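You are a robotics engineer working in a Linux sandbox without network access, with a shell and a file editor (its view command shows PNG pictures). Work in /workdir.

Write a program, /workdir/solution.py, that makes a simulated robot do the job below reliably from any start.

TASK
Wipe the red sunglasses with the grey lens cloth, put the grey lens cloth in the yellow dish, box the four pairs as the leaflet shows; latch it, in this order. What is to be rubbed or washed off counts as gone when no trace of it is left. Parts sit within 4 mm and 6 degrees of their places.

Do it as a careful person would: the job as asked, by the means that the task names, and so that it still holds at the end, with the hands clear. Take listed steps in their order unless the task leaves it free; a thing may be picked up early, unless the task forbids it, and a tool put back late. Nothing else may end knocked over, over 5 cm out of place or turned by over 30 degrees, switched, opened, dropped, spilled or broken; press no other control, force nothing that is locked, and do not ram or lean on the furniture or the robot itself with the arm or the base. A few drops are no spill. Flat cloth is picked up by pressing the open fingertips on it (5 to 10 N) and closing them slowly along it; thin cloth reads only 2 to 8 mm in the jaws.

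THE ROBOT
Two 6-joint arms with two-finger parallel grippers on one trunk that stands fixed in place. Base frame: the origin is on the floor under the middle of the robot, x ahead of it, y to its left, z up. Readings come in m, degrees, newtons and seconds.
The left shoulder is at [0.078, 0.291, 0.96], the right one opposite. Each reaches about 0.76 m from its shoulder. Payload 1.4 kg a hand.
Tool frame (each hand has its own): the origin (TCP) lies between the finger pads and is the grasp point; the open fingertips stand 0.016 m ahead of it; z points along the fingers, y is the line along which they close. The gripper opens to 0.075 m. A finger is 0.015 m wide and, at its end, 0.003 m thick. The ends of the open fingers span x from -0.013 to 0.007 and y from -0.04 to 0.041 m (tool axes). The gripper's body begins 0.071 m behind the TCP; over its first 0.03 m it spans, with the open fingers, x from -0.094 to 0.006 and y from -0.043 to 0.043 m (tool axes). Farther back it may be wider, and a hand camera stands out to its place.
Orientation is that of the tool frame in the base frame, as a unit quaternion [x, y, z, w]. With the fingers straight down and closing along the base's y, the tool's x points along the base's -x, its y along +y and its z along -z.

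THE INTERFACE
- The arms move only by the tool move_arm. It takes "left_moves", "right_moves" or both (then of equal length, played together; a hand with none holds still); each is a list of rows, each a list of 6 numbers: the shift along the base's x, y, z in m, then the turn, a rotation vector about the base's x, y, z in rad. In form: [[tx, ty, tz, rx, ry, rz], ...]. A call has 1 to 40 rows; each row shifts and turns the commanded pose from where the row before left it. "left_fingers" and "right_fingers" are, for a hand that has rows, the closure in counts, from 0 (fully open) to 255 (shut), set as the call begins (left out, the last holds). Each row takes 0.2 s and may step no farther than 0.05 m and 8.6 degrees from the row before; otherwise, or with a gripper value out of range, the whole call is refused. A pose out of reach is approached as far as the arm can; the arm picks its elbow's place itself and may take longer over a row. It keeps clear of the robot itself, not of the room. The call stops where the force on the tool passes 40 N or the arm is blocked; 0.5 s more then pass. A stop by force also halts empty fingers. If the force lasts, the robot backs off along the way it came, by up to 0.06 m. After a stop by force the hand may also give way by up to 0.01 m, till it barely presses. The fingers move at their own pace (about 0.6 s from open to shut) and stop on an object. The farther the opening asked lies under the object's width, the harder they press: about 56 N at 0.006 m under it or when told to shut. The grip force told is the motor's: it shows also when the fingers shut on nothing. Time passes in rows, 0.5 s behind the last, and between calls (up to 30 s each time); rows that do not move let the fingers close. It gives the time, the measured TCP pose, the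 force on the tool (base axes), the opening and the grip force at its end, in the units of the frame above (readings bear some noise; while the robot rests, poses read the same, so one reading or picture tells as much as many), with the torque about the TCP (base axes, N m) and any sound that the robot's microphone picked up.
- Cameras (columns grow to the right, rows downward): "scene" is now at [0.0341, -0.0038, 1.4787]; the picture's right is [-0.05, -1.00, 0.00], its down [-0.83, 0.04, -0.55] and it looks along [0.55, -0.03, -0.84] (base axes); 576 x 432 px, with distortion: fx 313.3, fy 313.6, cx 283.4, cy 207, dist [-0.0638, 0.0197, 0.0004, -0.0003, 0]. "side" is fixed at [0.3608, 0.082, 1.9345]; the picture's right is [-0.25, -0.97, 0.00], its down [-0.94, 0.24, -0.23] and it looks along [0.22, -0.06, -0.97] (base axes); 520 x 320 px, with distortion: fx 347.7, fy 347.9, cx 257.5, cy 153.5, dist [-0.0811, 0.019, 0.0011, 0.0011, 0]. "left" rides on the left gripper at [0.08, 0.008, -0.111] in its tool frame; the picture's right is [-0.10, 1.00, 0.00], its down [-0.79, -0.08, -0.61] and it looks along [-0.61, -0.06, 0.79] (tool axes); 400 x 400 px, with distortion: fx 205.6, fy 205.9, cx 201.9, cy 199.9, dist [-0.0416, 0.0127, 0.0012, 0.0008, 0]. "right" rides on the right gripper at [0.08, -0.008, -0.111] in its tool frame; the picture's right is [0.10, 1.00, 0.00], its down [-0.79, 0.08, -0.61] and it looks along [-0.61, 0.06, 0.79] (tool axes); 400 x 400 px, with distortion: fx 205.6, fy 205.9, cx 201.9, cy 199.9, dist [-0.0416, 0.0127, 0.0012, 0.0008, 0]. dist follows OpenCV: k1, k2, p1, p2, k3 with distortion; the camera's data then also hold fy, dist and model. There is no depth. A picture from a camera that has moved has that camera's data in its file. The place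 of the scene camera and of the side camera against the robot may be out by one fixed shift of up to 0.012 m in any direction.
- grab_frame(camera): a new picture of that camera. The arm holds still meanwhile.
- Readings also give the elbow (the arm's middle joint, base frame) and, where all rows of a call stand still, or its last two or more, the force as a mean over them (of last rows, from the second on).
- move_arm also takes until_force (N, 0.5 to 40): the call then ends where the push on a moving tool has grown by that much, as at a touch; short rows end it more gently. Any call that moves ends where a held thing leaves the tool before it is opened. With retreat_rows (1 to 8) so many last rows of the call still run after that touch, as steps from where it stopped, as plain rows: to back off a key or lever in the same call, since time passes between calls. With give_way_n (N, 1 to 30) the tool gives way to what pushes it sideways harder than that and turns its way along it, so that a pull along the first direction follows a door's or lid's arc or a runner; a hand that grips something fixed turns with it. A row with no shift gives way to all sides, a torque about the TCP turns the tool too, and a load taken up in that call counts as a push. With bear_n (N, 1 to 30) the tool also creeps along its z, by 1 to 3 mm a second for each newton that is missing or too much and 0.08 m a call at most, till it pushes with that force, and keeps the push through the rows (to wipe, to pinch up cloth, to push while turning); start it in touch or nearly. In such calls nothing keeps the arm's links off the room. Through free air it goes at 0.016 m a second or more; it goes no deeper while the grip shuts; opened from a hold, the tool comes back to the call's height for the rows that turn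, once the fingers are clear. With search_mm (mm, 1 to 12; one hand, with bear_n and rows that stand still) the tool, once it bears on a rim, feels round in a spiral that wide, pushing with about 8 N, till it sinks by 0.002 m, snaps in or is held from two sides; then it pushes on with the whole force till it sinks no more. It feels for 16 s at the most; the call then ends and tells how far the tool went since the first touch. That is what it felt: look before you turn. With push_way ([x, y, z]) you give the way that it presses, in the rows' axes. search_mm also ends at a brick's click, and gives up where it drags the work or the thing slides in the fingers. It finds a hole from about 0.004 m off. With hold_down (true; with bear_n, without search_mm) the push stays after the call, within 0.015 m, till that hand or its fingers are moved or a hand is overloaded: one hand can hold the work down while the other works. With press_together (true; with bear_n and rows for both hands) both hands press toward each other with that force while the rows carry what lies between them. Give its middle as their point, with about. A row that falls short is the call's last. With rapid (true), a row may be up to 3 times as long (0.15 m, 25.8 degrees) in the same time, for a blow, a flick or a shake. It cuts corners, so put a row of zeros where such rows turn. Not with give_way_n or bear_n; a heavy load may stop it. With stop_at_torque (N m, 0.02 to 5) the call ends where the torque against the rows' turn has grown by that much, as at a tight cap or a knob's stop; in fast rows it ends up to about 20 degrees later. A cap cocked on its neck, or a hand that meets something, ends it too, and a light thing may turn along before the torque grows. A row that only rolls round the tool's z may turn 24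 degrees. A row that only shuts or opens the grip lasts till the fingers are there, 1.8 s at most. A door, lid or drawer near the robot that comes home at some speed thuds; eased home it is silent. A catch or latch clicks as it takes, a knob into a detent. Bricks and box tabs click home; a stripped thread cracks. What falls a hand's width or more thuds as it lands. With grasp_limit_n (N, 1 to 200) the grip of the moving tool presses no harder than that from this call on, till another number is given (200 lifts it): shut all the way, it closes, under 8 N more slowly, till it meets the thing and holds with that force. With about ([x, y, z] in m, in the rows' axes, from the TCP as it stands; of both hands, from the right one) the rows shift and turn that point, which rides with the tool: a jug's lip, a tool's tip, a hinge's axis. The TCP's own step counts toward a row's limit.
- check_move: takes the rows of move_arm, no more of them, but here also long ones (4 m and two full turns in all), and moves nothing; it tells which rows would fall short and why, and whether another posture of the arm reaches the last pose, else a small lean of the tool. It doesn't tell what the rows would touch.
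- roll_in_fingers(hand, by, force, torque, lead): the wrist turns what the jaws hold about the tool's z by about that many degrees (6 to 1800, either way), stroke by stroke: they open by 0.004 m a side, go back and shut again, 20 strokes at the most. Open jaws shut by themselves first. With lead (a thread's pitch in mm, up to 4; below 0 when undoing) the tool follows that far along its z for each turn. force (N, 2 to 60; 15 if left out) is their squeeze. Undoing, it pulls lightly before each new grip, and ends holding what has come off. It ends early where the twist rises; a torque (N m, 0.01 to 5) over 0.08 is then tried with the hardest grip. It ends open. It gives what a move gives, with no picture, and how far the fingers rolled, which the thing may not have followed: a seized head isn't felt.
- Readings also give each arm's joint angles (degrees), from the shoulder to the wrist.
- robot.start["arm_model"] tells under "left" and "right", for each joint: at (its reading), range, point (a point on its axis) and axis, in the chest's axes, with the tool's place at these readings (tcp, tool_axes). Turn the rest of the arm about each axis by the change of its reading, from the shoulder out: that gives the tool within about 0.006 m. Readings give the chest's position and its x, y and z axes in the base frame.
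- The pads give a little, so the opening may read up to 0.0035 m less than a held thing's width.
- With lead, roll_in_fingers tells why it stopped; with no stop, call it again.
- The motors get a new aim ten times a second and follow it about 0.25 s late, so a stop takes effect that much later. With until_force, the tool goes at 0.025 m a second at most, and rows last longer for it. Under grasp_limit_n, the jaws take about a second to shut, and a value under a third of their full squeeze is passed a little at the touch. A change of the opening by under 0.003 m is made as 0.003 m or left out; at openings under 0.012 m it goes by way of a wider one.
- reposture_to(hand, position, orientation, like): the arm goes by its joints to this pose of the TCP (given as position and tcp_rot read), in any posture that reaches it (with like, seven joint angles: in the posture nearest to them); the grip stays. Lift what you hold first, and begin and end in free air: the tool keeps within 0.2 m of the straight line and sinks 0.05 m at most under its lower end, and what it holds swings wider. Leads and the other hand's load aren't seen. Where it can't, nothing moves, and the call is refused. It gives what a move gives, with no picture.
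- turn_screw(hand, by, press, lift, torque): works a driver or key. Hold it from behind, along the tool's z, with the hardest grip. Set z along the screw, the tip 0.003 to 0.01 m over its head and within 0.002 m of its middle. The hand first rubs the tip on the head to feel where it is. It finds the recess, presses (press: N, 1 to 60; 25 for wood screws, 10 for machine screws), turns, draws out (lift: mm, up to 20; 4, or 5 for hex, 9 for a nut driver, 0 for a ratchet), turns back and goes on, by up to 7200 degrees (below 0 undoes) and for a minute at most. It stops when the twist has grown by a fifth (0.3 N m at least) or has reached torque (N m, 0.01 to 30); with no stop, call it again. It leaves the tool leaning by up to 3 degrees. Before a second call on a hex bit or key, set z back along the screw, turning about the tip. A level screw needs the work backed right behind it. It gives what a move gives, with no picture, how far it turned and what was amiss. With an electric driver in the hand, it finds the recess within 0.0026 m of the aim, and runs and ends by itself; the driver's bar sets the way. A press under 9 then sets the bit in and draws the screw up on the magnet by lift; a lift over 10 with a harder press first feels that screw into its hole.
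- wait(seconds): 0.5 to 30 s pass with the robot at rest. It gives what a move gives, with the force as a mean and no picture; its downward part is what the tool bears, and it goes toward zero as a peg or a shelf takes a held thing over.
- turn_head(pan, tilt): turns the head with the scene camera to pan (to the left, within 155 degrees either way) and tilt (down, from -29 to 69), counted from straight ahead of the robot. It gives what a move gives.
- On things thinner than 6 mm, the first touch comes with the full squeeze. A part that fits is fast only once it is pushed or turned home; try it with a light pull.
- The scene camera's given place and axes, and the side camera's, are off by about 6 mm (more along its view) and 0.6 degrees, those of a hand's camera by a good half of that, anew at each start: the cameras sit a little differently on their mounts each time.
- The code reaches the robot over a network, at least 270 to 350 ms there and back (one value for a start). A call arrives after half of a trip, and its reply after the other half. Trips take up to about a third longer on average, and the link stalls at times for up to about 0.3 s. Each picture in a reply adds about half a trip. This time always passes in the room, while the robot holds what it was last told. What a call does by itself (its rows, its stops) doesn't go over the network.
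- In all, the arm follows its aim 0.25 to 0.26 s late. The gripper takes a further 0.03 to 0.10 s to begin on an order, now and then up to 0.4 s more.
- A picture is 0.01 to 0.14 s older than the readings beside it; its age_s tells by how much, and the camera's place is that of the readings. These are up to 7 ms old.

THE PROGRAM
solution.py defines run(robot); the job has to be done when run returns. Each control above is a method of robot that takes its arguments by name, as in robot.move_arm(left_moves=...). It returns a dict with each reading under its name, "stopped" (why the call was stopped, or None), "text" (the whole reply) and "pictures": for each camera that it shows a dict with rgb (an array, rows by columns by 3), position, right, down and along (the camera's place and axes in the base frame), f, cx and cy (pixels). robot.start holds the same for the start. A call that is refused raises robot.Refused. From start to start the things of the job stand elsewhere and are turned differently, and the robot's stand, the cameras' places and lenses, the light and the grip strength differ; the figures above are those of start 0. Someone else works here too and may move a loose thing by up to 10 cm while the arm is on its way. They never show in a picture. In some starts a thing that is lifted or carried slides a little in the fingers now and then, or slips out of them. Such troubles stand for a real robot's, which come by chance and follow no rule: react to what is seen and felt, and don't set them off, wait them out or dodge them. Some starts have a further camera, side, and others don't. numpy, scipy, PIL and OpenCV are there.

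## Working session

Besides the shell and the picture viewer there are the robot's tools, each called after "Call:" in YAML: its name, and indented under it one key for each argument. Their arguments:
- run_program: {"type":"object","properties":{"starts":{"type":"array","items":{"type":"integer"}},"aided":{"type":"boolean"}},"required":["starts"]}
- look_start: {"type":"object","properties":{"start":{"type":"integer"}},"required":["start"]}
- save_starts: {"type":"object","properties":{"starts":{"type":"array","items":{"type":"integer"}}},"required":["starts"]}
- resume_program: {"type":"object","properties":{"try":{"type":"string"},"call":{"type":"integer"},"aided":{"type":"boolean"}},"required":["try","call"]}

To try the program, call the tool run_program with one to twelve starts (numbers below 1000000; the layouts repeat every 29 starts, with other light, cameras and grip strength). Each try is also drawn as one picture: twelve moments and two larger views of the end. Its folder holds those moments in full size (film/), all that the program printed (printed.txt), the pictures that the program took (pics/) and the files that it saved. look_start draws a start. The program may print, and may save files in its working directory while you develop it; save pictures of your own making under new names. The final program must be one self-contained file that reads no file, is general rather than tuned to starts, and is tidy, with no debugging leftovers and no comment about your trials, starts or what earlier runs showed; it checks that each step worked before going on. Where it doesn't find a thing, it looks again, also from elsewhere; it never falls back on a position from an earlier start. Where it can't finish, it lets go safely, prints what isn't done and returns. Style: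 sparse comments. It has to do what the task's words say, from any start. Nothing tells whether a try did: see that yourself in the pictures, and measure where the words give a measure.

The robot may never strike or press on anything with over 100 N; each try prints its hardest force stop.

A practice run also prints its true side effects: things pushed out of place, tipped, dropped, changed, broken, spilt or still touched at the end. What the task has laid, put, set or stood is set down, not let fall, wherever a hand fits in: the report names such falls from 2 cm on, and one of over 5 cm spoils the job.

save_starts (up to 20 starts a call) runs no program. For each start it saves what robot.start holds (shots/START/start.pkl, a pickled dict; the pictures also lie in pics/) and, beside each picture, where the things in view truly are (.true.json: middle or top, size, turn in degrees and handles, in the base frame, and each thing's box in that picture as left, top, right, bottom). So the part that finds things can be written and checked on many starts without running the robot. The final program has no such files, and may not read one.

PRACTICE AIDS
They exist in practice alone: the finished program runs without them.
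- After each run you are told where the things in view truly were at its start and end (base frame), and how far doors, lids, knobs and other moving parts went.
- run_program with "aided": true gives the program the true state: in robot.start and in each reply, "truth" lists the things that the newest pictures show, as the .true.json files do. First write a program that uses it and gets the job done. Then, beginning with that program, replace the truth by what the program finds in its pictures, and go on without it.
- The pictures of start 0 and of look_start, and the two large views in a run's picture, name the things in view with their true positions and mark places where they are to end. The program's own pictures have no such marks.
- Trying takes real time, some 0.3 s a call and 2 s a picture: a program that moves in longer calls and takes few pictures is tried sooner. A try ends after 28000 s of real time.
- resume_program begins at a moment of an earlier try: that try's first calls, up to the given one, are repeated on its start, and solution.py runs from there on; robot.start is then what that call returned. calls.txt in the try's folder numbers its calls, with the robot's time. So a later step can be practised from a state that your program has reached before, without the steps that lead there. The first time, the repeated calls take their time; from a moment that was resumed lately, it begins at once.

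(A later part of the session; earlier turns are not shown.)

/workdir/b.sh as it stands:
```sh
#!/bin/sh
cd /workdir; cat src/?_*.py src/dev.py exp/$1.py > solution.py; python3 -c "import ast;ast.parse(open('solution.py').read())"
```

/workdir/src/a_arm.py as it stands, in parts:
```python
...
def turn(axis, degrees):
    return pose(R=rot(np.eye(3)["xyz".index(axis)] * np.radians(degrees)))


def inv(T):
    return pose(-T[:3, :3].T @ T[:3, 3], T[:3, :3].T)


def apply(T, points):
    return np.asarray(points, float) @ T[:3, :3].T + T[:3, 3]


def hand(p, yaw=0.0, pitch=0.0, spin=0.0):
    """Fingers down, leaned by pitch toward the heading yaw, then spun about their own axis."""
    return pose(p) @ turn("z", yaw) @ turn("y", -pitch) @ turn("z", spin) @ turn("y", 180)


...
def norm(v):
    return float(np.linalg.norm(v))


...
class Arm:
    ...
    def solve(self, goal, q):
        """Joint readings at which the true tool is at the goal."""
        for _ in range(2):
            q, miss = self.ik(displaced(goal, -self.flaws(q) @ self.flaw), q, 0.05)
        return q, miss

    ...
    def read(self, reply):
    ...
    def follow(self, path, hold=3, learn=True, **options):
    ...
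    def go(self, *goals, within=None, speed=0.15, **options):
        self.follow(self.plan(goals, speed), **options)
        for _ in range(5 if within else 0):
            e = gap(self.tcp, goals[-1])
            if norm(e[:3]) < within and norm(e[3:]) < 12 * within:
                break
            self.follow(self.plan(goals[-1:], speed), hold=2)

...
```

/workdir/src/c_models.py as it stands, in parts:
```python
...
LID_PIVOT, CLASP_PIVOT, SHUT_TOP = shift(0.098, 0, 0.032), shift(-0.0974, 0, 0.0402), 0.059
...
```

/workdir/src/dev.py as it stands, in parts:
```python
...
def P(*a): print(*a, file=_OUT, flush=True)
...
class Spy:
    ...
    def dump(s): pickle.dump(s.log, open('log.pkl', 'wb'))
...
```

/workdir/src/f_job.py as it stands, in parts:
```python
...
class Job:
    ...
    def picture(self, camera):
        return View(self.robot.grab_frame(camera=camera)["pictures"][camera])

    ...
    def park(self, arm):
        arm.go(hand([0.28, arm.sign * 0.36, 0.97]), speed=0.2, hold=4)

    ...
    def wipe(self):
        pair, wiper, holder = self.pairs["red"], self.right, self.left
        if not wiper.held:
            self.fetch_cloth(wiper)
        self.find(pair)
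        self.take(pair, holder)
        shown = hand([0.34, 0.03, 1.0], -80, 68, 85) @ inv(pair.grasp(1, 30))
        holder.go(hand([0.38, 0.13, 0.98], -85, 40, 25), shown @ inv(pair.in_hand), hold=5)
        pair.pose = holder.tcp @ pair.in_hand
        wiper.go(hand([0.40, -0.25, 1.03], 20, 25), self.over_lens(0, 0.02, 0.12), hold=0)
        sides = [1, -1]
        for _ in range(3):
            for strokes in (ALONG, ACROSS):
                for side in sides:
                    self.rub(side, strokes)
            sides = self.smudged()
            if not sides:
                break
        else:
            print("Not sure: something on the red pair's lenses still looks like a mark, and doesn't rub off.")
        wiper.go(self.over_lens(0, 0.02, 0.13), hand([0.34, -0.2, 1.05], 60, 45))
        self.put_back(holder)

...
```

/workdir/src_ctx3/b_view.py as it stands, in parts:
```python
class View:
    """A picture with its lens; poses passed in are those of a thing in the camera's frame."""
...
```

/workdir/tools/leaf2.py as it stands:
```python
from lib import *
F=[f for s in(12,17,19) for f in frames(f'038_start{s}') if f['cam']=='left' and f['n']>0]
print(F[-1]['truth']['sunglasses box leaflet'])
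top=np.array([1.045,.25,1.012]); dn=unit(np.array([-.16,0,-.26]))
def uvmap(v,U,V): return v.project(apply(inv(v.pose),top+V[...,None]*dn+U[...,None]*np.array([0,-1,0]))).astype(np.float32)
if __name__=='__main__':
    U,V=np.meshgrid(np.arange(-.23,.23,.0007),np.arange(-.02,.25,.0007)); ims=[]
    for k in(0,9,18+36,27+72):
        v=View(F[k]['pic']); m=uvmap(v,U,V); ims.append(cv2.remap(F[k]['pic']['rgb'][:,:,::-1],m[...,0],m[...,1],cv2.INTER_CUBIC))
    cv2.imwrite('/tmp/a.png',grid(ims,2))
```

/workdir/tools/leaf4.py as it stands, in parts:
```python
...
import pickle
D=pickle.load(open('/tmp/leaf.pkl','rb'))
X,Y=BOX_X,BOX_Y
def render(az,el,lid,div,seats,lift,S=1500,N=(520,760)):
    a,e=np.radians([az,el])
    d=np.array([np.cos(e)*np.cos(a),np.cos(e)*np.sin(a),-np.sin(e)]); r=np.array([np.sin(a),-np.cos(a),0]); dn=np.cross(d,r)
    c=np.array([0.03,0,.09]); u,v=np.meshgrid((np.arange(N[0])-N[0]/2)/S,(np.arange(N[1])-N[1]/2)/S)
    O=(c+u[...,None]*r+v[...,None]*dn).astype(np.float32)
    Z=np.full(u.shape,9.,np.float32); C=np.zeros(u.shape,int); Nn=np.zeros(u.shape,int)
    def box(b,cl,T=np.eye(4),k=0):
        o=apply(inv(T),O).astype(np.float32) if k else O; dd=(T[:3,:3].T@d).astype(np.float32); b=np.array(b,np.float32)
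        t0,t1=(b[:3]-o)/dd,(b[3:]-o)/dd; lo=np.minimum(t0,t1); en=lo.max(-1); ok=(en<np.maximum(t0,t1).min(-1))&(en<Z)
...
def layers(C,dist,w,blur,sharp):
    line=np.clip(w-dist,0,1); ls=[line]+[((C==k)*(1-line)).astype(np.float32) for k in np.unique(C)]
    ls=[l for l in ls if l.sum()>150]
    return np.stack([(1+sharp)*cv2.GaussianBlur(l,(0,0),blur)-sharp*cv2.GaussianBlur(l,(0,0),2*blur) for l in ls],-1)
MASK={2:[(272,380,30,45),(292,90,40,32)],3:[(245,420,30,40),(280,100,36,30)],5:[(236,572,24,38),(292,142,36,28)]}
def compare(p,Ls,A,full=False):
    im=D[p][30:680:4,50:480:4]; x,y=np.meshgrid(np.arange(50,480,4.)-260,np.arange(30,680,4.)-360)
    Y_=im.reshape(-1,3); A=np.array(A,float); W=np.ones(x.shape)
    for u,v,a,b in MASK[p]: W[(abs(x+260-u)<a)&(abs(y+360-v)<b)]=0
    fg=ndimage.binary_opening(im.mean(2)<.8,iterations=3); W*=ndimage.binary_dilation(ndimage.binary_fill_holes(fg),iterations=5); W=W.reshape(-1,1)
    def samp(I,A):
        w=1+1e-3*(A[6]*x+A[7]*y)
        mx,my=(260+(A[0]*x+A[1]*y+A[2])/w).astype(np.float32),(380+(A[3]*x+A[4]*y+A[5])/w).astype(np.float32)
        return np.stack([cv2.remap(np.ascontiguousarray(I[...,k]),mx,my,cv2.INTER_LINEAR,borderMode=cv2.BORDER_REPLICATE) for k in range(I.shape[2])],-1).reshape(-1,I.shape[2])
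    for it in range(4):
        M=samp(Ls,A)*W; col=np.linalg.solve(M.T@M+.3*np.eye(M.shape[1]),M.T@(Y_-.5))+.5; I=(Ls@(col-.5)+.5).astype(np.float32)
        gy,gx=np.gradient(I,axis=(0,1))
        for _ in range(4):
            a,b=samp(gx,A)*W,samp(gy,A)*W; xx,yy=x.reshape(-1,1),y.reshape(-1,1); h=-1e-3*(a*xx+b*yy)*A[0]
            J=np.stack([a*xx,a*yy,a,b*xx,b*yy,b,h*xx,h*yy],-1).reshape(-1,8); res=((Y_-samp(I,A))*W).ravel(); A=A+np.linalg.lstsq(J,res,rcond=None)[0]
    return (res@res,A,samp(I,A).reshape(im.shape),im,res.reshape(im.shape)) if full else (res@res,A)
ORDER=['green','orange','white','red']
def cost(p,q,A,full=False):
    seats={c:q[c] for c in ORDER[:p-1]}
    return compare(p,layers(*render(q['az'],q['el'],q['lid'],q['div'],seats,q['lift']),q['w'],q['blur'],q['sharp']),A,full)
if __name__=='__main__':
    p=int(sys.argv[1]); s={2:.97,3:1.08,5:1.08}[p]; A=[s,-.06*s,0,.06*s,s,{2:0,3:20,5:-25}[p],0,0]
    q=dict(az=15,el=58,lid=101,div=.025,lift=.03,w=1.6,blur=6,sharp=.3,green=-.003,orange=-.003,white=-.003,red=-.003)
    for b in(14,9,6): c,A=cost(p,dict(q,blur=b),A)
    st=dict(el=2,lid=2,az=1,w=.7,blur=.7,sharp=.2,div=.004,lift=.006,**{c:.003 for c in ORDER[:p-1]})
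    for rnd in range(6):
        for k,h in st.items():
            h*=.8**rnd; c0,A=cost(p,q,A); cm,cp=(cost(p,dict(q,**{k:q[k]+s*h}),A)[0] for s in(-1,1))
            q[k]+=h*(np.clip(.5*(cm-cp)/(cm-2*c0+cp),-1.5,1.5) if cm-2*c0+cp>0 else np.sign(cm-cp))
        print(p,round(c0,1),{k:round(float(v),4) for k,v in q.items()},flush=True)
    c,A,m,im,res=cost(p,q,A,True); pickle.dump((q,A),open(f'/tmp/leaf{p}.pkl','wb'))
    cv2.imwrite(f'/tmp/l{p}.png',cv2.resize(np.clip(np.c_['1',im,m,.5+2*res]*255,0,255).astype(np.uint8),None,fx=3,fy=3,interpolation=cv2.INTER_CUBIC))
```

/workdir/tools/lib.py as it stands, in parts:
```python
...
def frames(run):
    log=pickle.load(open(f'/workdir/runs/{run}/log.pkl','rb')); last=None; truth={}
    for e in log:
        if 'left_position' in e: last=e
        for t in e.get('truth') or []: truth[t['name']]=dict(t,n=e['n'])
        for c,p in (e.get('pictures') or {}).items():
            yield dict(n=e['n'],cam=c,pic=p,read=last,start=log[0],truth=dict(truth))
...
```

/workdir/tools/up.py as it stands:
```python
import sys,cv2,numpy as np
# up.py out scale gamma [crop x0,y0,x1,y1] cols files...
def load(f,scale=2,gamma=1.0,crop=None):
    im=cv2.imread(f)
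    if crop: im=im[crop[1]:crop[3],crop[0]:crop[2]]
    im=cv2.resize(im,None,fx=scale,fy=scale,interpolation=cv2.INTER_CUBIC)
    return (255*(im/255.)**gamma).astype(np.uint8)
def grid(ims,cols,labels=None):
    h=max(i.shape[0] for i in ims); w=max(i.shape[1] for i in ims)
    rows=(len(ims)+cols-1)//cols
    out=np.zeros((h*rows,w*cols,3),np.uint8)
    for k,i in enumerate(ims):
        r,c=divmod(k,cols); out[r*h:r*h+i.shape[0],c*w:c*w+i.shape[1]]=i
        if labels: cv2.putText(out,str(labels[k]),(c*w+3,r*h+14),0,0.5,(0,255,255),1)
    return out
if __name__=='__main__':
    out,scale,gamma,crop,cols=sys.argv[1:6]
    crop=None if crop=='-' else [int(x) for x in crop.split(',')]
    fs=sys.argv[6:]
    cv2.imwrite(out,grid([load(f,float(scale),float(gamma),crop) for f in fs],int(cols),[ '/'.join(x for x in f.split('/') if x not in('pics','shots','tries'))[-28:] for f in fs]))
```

View /tmp/a.png

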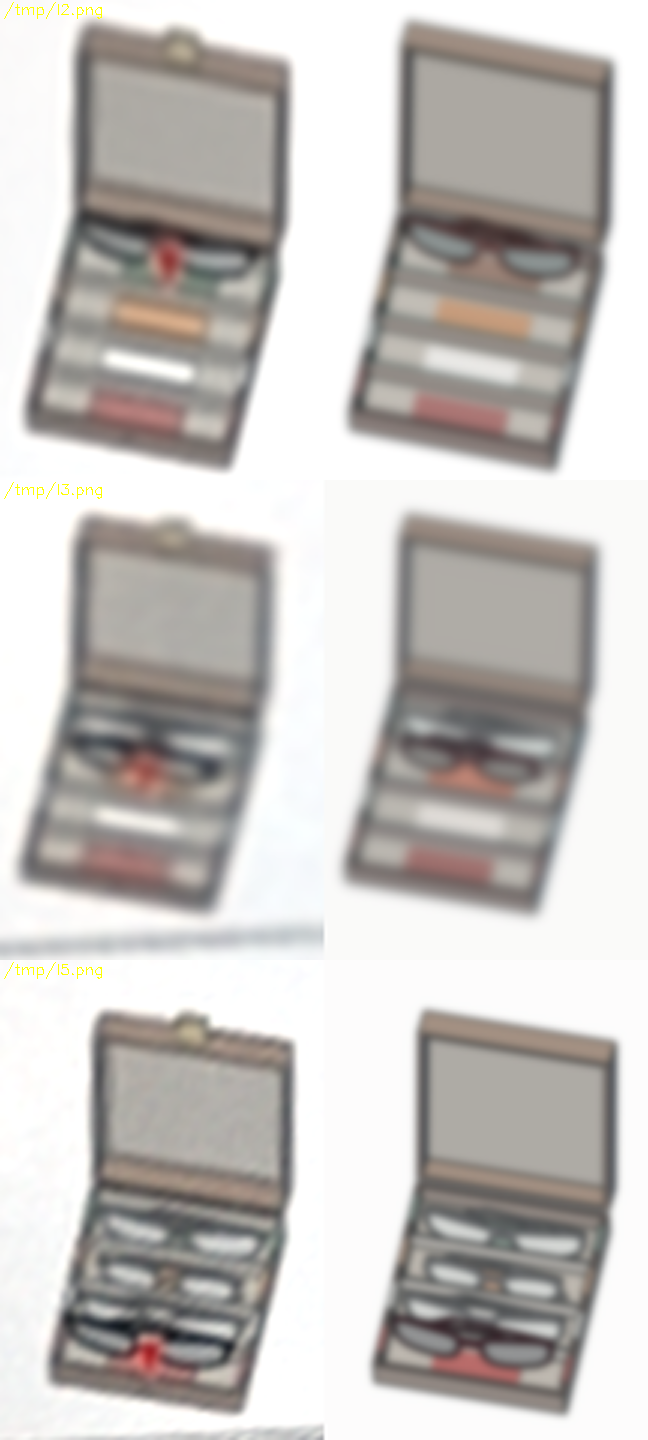

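```bash
cd /workdir && cat > exp/leaf.py <<'E'
def run(robot):
    r=Spy(robot)
    try:
        J=Job(r); A=J.left; J.park(A); A.go(hand([.45,.35,1.1],0,60),hand([.65,.33,1.1],0,90),width=0); rng=np.random.default_rng(2)
        for q,n in (([8,67,29,-12,64,27],24),([0,60,40,-20,80,0],0),([-3,78,24,-17,89,86],40),([-4,72,37,-26,109,89],30)):
            q=np.radians(q); A.follow(np.linspace(A.q,q,15))
            for i in range(n):
                A.follow([q+np.radians([0,0,0,2,2,2.5])*rng.uniform(-1,1,6)],hold=4); J.picture('left')
    except Exception: P(traceback.format_exc())
    finally: r.dump()
E
./b.sh leaf
```

```text
(no output)
```

Call:
run_program:
  starts: [17,12]
  aided: true

```text
start 17: the program ran to its end; ended at 253 s after 194 calls; force stops 0; side effects: none; picture: runs/039_start17/film.png
truly, at the start (base frame, m): red sunglasses middle [0.376, 0.245, 0.776], turned -90.0 degrees; dish top [0.636, 0.269, 0.754], turned -90.0 degrees; green sunglasses middle [0.376, -0.145, 0.776], turned -90.0 degrees; orange sunglasses middle [0.373, 0.415, 0.775], turned -90.0 degrees; white sunglasses middle [0.376, -0.32, 0.776], turned -90.0 degrees; red sunglasses left temple middle [0.465, 0.17, 0.775], turned to 0.0 degrees (shut 84.0, open 0.0); red sunglasses right temple middle [0.465, 0.32, 0.775], turned to 0.0 degrees (shut 88.0, open 0.0); orange sunglasses left temple middle [0.46, 0.351, 0.776], turned to 0.0 degrees (shut 84.0, open 0.0); sunglasses box middle [0.437, 0.05, 0.769], turned -90.0 degrees; green sunglasses right temple middle [0.465, -0.07, 0.776], turned to 0.0 degrees (shut 88.0, open 0.0); padded display board middle [0.437, 0.05, 0.751], turned -90.0 degrees; brass clasp middle [0.58, 0.05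, 0.991], turned to 90.0 degrees (shut 0.0, open 90.0); sunglasses box lid middle [0.573, 0.05, 0.877], turned to 100.0 degrees (shut 0.0, open 100.0); orange sunglasses right temple middle [0.46, 0.479, 0.776], turned to 0.0 degrees (shut 88.0, open 0.0); green sunglasses left temple middle [0.465, -0.22, 0.776], turned to 0.0 degrees (shut 84.0, open 0.0); white sunglasses right temple middle [0.465, -0.245, 0.775], turned to 0.0 degrees (shut 88.0, open 0.0)
truly, at the end (base frame, m): red sunglasses middle [0.376, 0.245, 0.776], turned -90.0 degrees; dish top [0.636, 0.269, 0.754], turned -90.0 degrees; green sunglasses middle [0.376, -0.145, 0.776], turned -90.0 degrees; orange sunglasses middle [0.373, 0.415, 0.775], turned -90.0 degrees; white sunglasses middle [0.376, -0.32, 0.776], turned -90.0 degrees; brown glasses case lid middle [0.809, 0.231, 0.8], turned to 94.0 degrees (shut 0.0, open 94.0); sunglasses box middle [0.437, 0.05, 0.769], turned -90.0 degrees; green sunglasses right temple middle [0.465, -0.07, 0.776], turned to 0.0 degrees (shut 88.0, open 0.0); silver sunglasses middle [0.769, 0.223, 0.767], turned -78.0 degrees; sunglasses box leaflet middle [1.039, 0.25, 0.883], turned -90.0 degrees; padded display board middle [0.437, 0.05, 0.751], turned -90.0 degrees; brown glasses case middle [0.761, 0.221, 0.76], turned -79.0 degrees; brass clasp middle [0.58, 0.05, 0.991], turned to 90.0 degrees (shut 0.0, open 90.0); sunglasses box lid middle [0.573, 0.05, 0.877], turned to 100.0 degrees (shut 0.0, open 100.0); yellow dish middle [0.636, 0.269, 0.759], turned -90.0 degrees; green sunglasses left temple middle [0.465, -0.22, 0.776], turned to 0.0 degrees (shut 84.0, open 0.0)
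truly, parts that move: red sunglasses left temple turns from 84 (shut) to 0 (open) degrees: 0 at the start, 0 to 0 on the way, 0 at the end; red sunglasses right temple turns from 88 (shut) to 0 (open) degrees: 0 at the start, 0 to 0 on the way, 0 at the end; orange sunglasses left temple turns from 84 (shut) to 0 (open) degrees: 0 at the start, 0 to 0 on the way, 0 at the end; green sunglasses right temple turns from 88 (shut) to 0 (open) degrees: 0 at the start, 0 to 0 on the way, 0 at the end; brass clasp turns from 0 (shut) to 90 (open) degrees: 90 at the start, 90 to 90 on the way, 90 at the end; sunglasses box lid turns from 0 (shut) to 100 (open) degrees: 100 at the start, 100 to 100 on the way, 100 at the end; orange sunglasses right temple turns from 88 (shut) to 0 (open) degrees: 0 at the start, 0 to 0 on the way, 0 at the end; green sunglasses left temple turns from 84 (shut) to 0 (open) degrees: 0 at the start, 0 to 0 on the way, 0 at the end

start 12: the program ran to its end; ended at 261 s after 194 calls; force stops 0; side effects: none; picture: runs/039_start12/film.png
truly, at the start (base frame, m): red sunglasses middle [0.376, 0.245, 0.776], turned -90.0 degrees; dish top [0.636, 0.269, 0.754], turned -90.0 degrees; green sunglasses middle [0.376, -0.145, 0.776], turned -90.0 degrees; orange sunglasses middle [0.373, 0.415, 0.775], turned -90.0 degrees; white sunglasses middle [0.376, -0.32, 0.776], turned -90.0 degrees; green sunglasses right temple middle [0.465, -0.07, 0.776], turned to 0.0 degrees (shut 88.0, open 0.0); sunglasses box middle [0.437, 0.05, 0.769], turned -90.0 degrees; padded display board middle [0.437, 0.05, 0.751], turned -90.0 degrees; red sunglasses left temple middle [0.465, 0.17, 0.775], turned to 0.0 degrees (shut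 84.0, open 0.0); red sunglasses right temple middle [0.465, 0.32, 0.775], turned to 0.0 degrees (shut 88.0, open 0.0); orange sunglasses left temple middle [0.46, 0.351, 0.776], turned to 0.0 degrees (shut 84.0, open 0.0); brass clasp middle [0.58, 0.05, 0.991], turned to 90.0 degrees (shut 0.0, open 90.0); sunglasses box lid middle [0.573, 0.05, 0.877], turned to 100.0 degrees (shut 0.0, open 100.0); green sunglasses left temple middle [0.465, -0.22, 0.776], turned to 0.0 degrees (shut 84.0, open 0.0); white sunglasses right temple middle [0.465, -0.245, 0.775], turned to 0.0 degrees (shut 88.0, open 0.0); orange sunglasses right temple middle [0.46, 0.479, 0.776], turned to 0.0 degrees (shut 88.0, open 0.0)
truly, at the end (base frame, m): red sunglasses middle [0.376, 0.245, 0.776], turned -90.0 degrees; dish top [0.636, 0.269, 0.754], turned -90.0 degrees; green sunglasses middle [0.376, -0.145, 0.776], turned -90.0 degrees; orange sunglasses middle [0.373, 0.415, 0.775], turned -90.0 degrees; white sunglasses middle [0.376, -0.32, 0.776], turned -90.0 degrees; brown glasses case lid middle [0.809, 0.231, 0.8], turned to 94.0 degrees (shut 0.0, open 94.0); green sunglasses right temple middle [0.465, -0.07, 0.776], turned to 0.0 degrees (shut 88.0, open 0.0); sunglasses box middle [0.437, 0.05, 0.769], turned -90.0 degrees; silver sunglasses middle [0.769, 0.223, 0.767], turned -78.0 degrees; sunglasses box leaflet middle [1.039, 0.25, 0.883], turned -90.0 degrees; padded display board middle [0.437, 0.05, 0.751], turned -90.0 degrees; brown glasses case middle [0.761, 0.221, 0.76], turned -79.0 degrees; brass clasp middle [0.58, 0.05, 0.991], turned to 90.0 degrees (shut 0.0, open 90.0); sunglasses box lid middle [0.573, 0.05, 0.877], turned to 100.0 degrees (shut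 0.0, open 100.0); green sunglasses left temple middle [0.465, -0.22, 0.776], turned to 0.0 degrees (shut 84.0, open 0.0); yellow dish middle [0.636, 0.269, 0.759], turned -90.0 degrees
truly, parts that move: green sunglasses right temple turns from 88 (shut) to 0 (open) degrees: 0 at the start, 0 to 0 on the way, 0 at the end; red sunglasses left temple turns from 84 (shut) to 0 (open) degrees: 0 at the start, 0 to 0 on the way, 0 at the end; red sunglasses right temple turns from 88 (shut) to 0 (open) degrees: 0 at the start, 0 to 0 on the way, 0 at the end; orange sunglasses left temple turns from 84 (shut) to 0 (open) degrees: 0 at the start, 0 to 0 on the way, 0 at the end; brass clasp turns from 0 (shut) to 90 (open) degrees: 90 at the start, 90 to 90 on the way, 90 at the end; sunglasses box lid turns from 0 (shut) to 100 (open) degrees: 100 at the start, 100 to 100 on the way, 100 at the end; green sunglasses left temple turns from 84 (shut) to 0 (open) degrees: 0 at the start, 0 to 0 on the way, 0 at the end; white sunglasses right temple turns from 88 (shut) to 0 (open) degrees: 0 at the start, 0 to 0 on the way, 0 at the end
```

```bash
cd /workdir/tools && cat > leaf3.py <<'E'
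from leaf2 import *
import pickle
F+=[f for s in(12,17) for f in frames(f'039_start{s}') if f['cam']=='left' and f['n']>0]
cent={2:(-0.012,0.03),3:(0.105,0.054),4:(-.130,.114),5:(0.014,0.128)}
res=.0001; out={}; ims=[]
def get(src,m,k=cv2.INTER_CUBIC): return cv2.remap(src,m[...,0],m[...,1],k,borderMode=cv2.BORDER_REPLICATE)
for p,(u,v) in cent.items():
    hw=360 if p==4 else 260
    U,V=np.meshgrid(np.arange(-hw,hw)*res,np.arange(-360,360)*res)
    U2,V2=np.meshgrid(np.arange(u-.06,u+.06,res*5),np.arange(v-.06,v+.06,res*5))
    L=[]
    for f in F:
        vw=View(f['pic']); m=uvmap(vw,U2,V2); c=m[120,120]
        if c.min()<10 or c.max()>390: continue
        src=f['pic']['rgb'][:,:,::-1].astype(np.float32); g=get(src,m).mean(2)
        fg=ndimage.binary_opening(ndimage.binary_fill_holes(g<.72*np.percentile(g,70)),iterations=8); lab,n=ndimage.label(fg)
        if not lab[120,120]: continue
        fg=lab==lab[120,120]
        if m[fg].min()<4 or m[fg].max()>395 or not 4000<fg.sum()<8500: continue
        du,dv=U2[fg].mean(),V2[fg].mean(); m=uvmap(vw,U[::2,::2]+du,V[::2,::2]+dv)
        L.append((np.linalg.norm(m[-1,130]-m[0,130]),m,src))
    L.sort(key=lambda l:-l[0]); L=[l for l in L if l[0]>.75*L[0][0]]; ref=get(L[2][2],L[2][1]).mean(2)
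    msk=ndimage.binary_dilation(ndimage.binary_opening(ref<.72*np.percentile(ref,70),iterations=6),iterations=8).astype(np.uint8)
    num,den=np.zeros(U.shape+(3,)),np.zeros(U.shape); k=0
    for sc,m,src in L:
        try: c,W=cv2.findTransformECC(ref,get(src,m).mean(2),np.eye(3,dtype=np.float32),cv2.MOTION_HOMOGRAPHY,(3,40,1e-5),msk,5)
        except Exception: continue
        if c<.93: continue
        m=cv2.resize(cv2.warpPerspective(m,W,ref.shape[::-1],flags=cv2.INTER_LINEAR+cv2.WARP_INVERSE_MAP,borderMode=cv2.BORDER_REPLICATE),U.shape[::-1])
        im=get(src,np.round(m),cv2.INTER_NEAREST); im/=np.percentile(im[::5,::5].reshape(-1,3),75,axis=0)
        w=np.exp(-((m-np.round(m))**2).sum(-1)/(2*.2**2))+1e-4; num+=im*w[...,None]; den+=w; k+=1
    print(p,len(L),k,L[0][0],L[-1][0])
    a=(num/den[...,None]).astype(np.float32); out[p]=a; a=cv2.GaussianBlur(a,(0,0),1.5)
    ims.append(np.clip((a+2*(a-cv2.GaussianBlur(a,(0,0),6)))*260,0,255).astype(np.uint8)[:,50:-50])
pickle.dump(out,open('/tmp/leaf.pkl','wb'))
cv2.imwrite('/tmp/a.png',np.concatenate(ims,1))
E
python3 leaf3.py
```

```text
{'name': 'sunglasses box leaflet', 'centre': [1.039, 0.25, 0.883], 'size': [0.42, 0.193, 0.265], 'yaw': -90.0, 'tilt': 0, 'foot_top_z': [0.75, 1.015], 'n': 79}
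2 98 98 59.11855 47.949516Traceback (most recent call last):
  File "/workdir/tools/leaf3.py", line 22, in <module>
    L.sort(key=lambda l:-l[0]); L=[l for l in L if l[0]>.75*L[0][0]]; ref=get(L[2][2],L[2][1]).mean(2)
                                                                              ~^^^
IndexError: list index out of range
```

View /tmp/a.png

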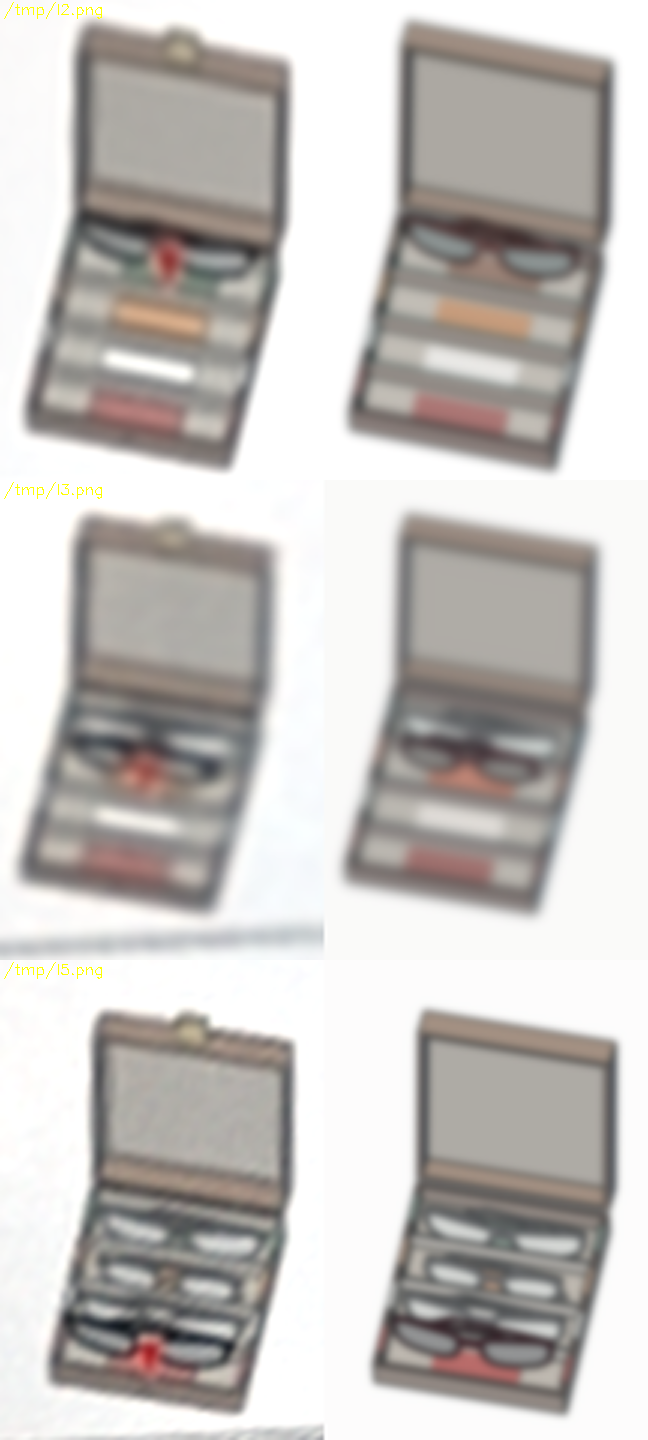

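```bash
cd /workdir/tools && python3 - <<'E'
s=open('leaf3.py').read()
s=s.replace("        if not lab[120,120]: continue\n        fg=lab==lab[120,120]","        cnt=np.bincount(lab[80:160,80:160].ravel(),minlength=2); fg=lab==1+cnt[1:].argmax()\n        if not fg.any(): continue").replace("4000<fg","3200<fg").replace(".75*L[0][0]",".75*L[5][0]")
open('leaf3.py','w').write(s)
E
python3 leaf3.py
```

```text
{'name': 'sunglasses box leaflet', 'centre': [1.039, 0.25, 0.883], 'size': [0.42, 0.193, 0.265], 'yaw': -90.0, 'tilt': 0, 'foot_top_z': [0.75, 1.015], 'n': 79}
2 107 107 61.93109 47.949516
3 32 32 78.34779 55.820293
4 83 79 76.43866 55.66052
5 103 103 96.24933 68.43293
```

View /tmp/a.png

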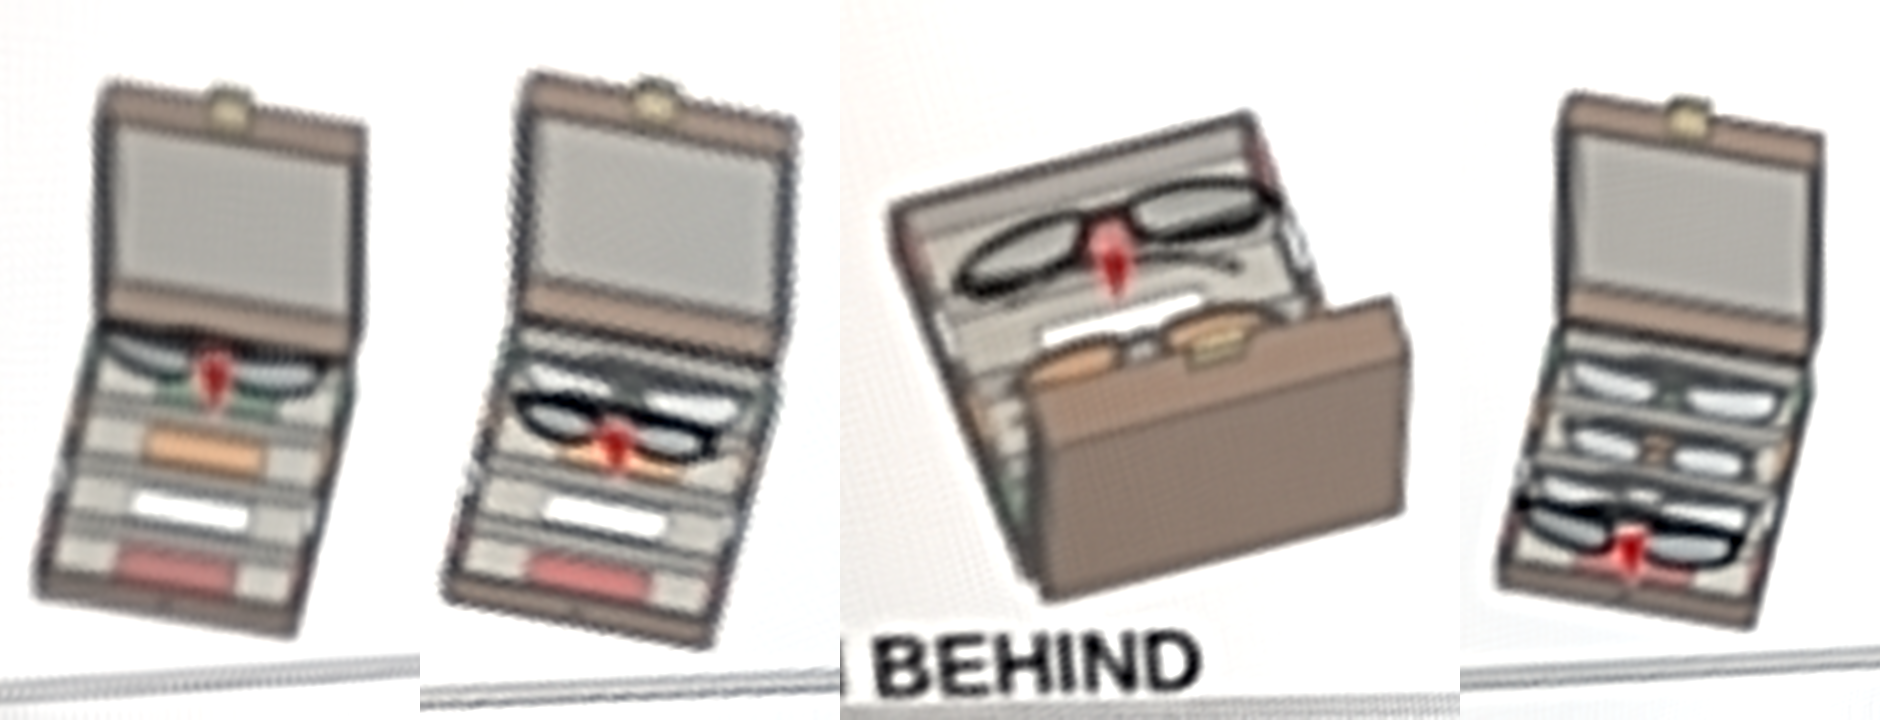

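```bash
cd /workdir/tools && python3 - <<'E'
s=open('leaf4.py').read()
s=s.replace("D=pickle.load(open('/tmp/leaf.pkl','rb'))","D={p:cv2.GaussianBlur(a,(0,0),2.5) for p,a in pickle.load(open('/tmp/leaf.pkl','rb')).items()}")
s=s.replace("N=(520,760)","N=(520,760)")
a=s.index('MASK='); b=s.index("    fg=ndimage")
s=s[:a]+'''MASK={2:[(265,380,24,38),(280,108,34,30)],3:[(247,448,22,34),(287,100,34,30)],4:[(322,258,28,46),(428,348,40,24)],5:[(222,555,22,32),(280,116,32,28)]}
def compare(p,Ls,A,full=False,n=2):
    h=D[p].shape[1]//2; im=D[p][50:660:5,60:2*h-60:5]; x,y=np.meshgrid(np.arange(60,2*h-60,5.)-h,np.arange(50,660,5.)-360)
    Y_=im.reshape(-1,3); A=np.array(A,float); W=np.ones(x.shape)
    for u,v,a,b in MASK[p]+[(0,660,900,40)]*(p==4): W[(abs(x+h-u)<a)&(abs(y+360-v)<b)]=0
'''+s[b:]
s=s.replace("for it in range(4)","for it in range(n)").replace("for _ in range(4):\n            a,b","for _ in range(3):\n            a,b").replace("h=-1e-3*(a*xx+b*yy)*A[0]","hh=-1e-3*(a*xx+b*yy)*A[0]").replace("h*xx,h*yy","hh*xx,hh*yy")
s=s.replace("cv2.GaussianBlur(l,(0,0),blur)-sharp*cv2.GaussianBlur(l,(0,0),2*blur) for l in ls]","cv2.GaussianBlur(l,(0,0),blur/2)-sharp*cv2.GaussianBlur(l,(0,0),blur) for l in [cv2.resize(l,None,fx=.5,fy=.5,interpolation=cv2.INTER_AREA) for l in ls]]").replace("(260+(A[0]","(130+(A[0]").replace("(380+(A[3]","(190+(A[3]")
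s=s[:s.index("if __name__")]+'''if __name__=='__main__':
  for p in map(int,sys.argv[1:]):
    q=dict(az=195 if p==4 else 15,el=58,lid=100,div=.027,lift=.034,w=1.6,blur=5,sharp=.2,green=-.006,orange=-.008,white=-.006,red=-.006)
    T=LID_PIVOT@turn('y',100)@inv(LID_PIVOT)
    pts=np.r_[[[-X,Y,0],[-X,-Y,0]],apply(T,[[-X,Y,.059],[-X,-Y,.059]])] if p!=4 else np.r_[[[-X,-Y,.03],[-X,Y,.03]],apply(T,[[X,-Y,.059],[X,Y,.059],[-X,Y,.032]])]
    px={2:[(84,595),(345,638),(155,78),(417,122)],3:[(74,600),(340,648),(160,70),(428,122)],4:[(100,205),(460,112),(255,603),(613,512),(603,298)],5:[(88,585),(345,630),(160,92),(414,133)]}[p]
    best=None
    for az in([q['az']] if p!=4 else range(150,215,2)):
      for el in([58] if p!=4 else range(30,75,2)):
        a,e=np.radians([az,el]); d=np.array([np.cos(e)*np.cos(a),np.cos(e)*np.sin(a),-np.sin(e)]); r=np.array([np.sin(a),-np.cos(a),0]); dn=np.cross(d,r)
        uv=(pts-[.03,0,.09])@np.c_[r,dn]*750; z=np.array(px)-[D[p].shape[1]//2,360]; z=z@[1,1j]
        sol,res=np.linalg.lstsq(np.c_[z,np.ones(len(z))],uv@[1,1j],rcond=None)[:2]
        if best is None or res[0].real<best[0]: best=(res[0].real,az,el,np.linalg.lstsq(np.c_[z.real,z.imag,np.ones(len(z))],uv,rcond=None)[0])
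    _,q['az'],q['el'],M=best; A=np.r_[M.T.ravel(),0,0]; print(best[:3])
    for b in(10,7,5,5): c,A=cost(p,dict(q,blur=b),A)
    st=dict(el=1.5,az=1,w=.4,blur=.5,sharp=.15,div=.003,lift=.003,**{c:.002 for c in ORDER[(p==4):p-1]})
    for rnd in range(5):
        c,A,m,im,res=cost(p,q,A,True)
        J=np.array([(cost(p,dict(q,**{k:q[k]+h}),A,True)[4]-cost(p,dict(q,**{k:q[k]-h}),A,True)[4]).ravel()/2 for k,h in st.items()]).T
        H=J.T@J+.02*np.eye(len(st)); step=-np.linalg.solve(H,J.T@res.ravel())
        for (k,h),s in zip(st.items(),step/max(1,abs(step).max()/2)): q[k]+=h*s
        print(p,round(c,1),{k:round(float(q[k]),4) for k in st},flush=True)
        cv2.imwrite(f'/tmp/l{p}.png',cv2.resize(np.clip(np.c_['1',im,m,.5+2*res]*255,0,255).astype(np.uint8),(900,400),interpolation=cv2.INTER_CUBIC))
'''
open('leaf4.py','w').write(s)
E
(for p in "5 2" "4 3"; do OMP_NUM_THREADS=1 timeout 560 python3 leaf4.py $p > "/tmp/m$p.txt" 2>&1 & done; wait; cat /tmp/m?\ ?.txt; python3 up.py /tmp/a.png 1 1 - 2 /tmp/l[2345].png)
```

```text
(np.float64(35.951983999725385), 164, 60)
4 60.5 {'el': 58.311, 'az': 165.2319, 'w': 1.0205, 'blur': 4.7786, 'sharp': 0.0033, 'div': 0.0272, 'lift': 0.033, 'orange': -0.0081, 'white': -0.0079}
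4 26.6 {'el': 57.9764, 'az': 165.0678, 'w': 1.0349, 'blur': 4.4753, 'sharp': 0.0245, 'div': 0.0273, 'lift': 0.032, 'orange': -0.0087, 'white': -0.0089}
4 24.4 {'el': 57.9389, 'az': 165.0895, 'w': 0.9074, 'blur': 4.4407, 'sharp': 0.0395, 'div': 0.0276, 'lift': 0.032, 'orange': -0.0089, 'white': -0.0087}
4 24.1 {'el': 57.8985, 'az': 165.0305, 'w': 0.8887, 'blur': 4.4199, 'sharp': 0.0398, 'div': 0.0277, 'lift': 0.0311, 'orange': -0.0089, 'white': -0.0093}
4 24.2 {'el': 57.9113, 'az': 165.1568, 'w': 0.8554, 'blur': 4.4224, 'sharp': 0.0409, 'div': 0.0277, 'lift': 0.0317, 'orange': -0.0089, 'white': -0.0089}
(np.float64(17.860333135940305), 15, 58)
3 31.5 {'el': 57.9418, 'az': 14.8813, 'w': 1.9702, 'blur': 6.0, 'sharp': 0.0881, 'div': 0.0275, 'lift': 0.0333, 'green': -0.007, 'orange': -0.0085}
3 25.1 {'el': 57.8712, 'az': 14.9555, 'w': 1.959, 'blur': 6.4362, 'sharp': 0.221, 'div': 0.0278, 'lift': 0.0338, 'green': -0.0072, 'orange': -0.0089}
3 24.6 {'el': 57.8694, 'az': 14.8339, 'w': 1.9538, 'blur': 6.4949, 'sharp': 0.2554, 'div': 0.0276, 'lift': 0.0346, 'green': -0.0073, 'orange': -0.0095}
3 24.8 {'el': 57.9285, 'az': 14.8666, 'w': 1.9558, 'blur': 6.5244, 'sharp': 0.2684, 'div': 0.0277, 'lift': 0.0356, 'green': -0.0073, 'orange': -0.0101}
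3 25.0 {'el': 57.912, 'az': 14.9275, 'w': 1.9131, 'blur': 6.5227, 'sharp': 0.2655, 'div': 0.0277, 'lift': 0.0347, 'green': -0.0073, 'orange': -0.0095}
(np.float64(4.65950717733481), 15, 58)
5 23.0 {'el': 58.4685, 'az': 15.1194, 'w': 1.7466, 'blur': 5.9683, 'sharp': 0.1731, 'div': 0.0259, 'lift': 0.0334, 'green': -0.0079, 'orange': -0.0101, 'white': -0.0066, 'red': -0.005}
5 17.7 {'el': 58.5931, 'az': 15.1624, 'w': 1.6955, 'blur': 6.288, 'sharp': 0.2911, 'div': 0.0254, 'lift': 0.0316, 'green': -0.0084, 'orange': -0.0104, 'white': -0.0067, 'red': -0.0037}
5 17.5 {'el': 58.6908, 'az': 15.1921, 'w': 1.6777, 'blur': 6.3027, 'sharp': 0.3094, 'div': 0.0252, 'lift': 0.0318, 'green': -0.0086, 'orange': -0.0104, 'white': -0.0067, 'red': -0.0038}
5 17.4 {'el': 58.7329, 'az': 15.1945, 'w': 1.6576, 'blur': 6.3053, 'sharp': 0.3074, 'div': 0.0251, 'lift': 0.0322, 'green': -0.0087, 'orange': -0.0104, 'white': -0.0067, 'red': -0.004}
5 17.5 {'el': 58.7381, 'az': 15.2139, 'w': 1.6533, 'blur': 6.3021, 'sharp': 0.3084, 'div': 0.0251, 'lift': 0.0318, 'green': -0.0087, 'orange': -0.0105, 'white': -0.0067, 'red': -0.0038}
(np.float64(15.712738907911824), 15, 58)
2 24.0 {'el': 57.9954, 'az': 14.8567, 'w': 1.7046, 'blur': 6.0, 'sharp': -0.0255, 'div': 0.0269, 'lift': 0.0333, 'green': -0.0057}
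2 16.8 {'el': 57.9234, 'az': 14.8392, 'w': 1.8953, 'blur': 6.7974, 'sharp': 0.0916, 'div': 0.0263, 'lift': 0.0332, 'green': -0.0056}
2 16.1 {'el': 57.8625, 'az': 14.6743, 'w': 1.9257, 'blur': 6.8595, 'sharp': 0.1075, 'div': 0.0262, 'lift': 0.0341, 'green': -0.0061}
2 16.0 {'el': 57.763, 'az': 14.6483, 'w': 1.9296, 'blur': 6.8412, 'sharp': 0.0956, 'div': 0.0261, 'lift': 0.0328, 'green': -0.0054}
2 16.0 {'el': 57.7672, 'az': 14.6429, 'w': 1.9535, 'blur': 6.8374, 'sharp': 0.0956, 'div': 0.0261, 'lift': 0.0353, 'green': -0.0069}
```

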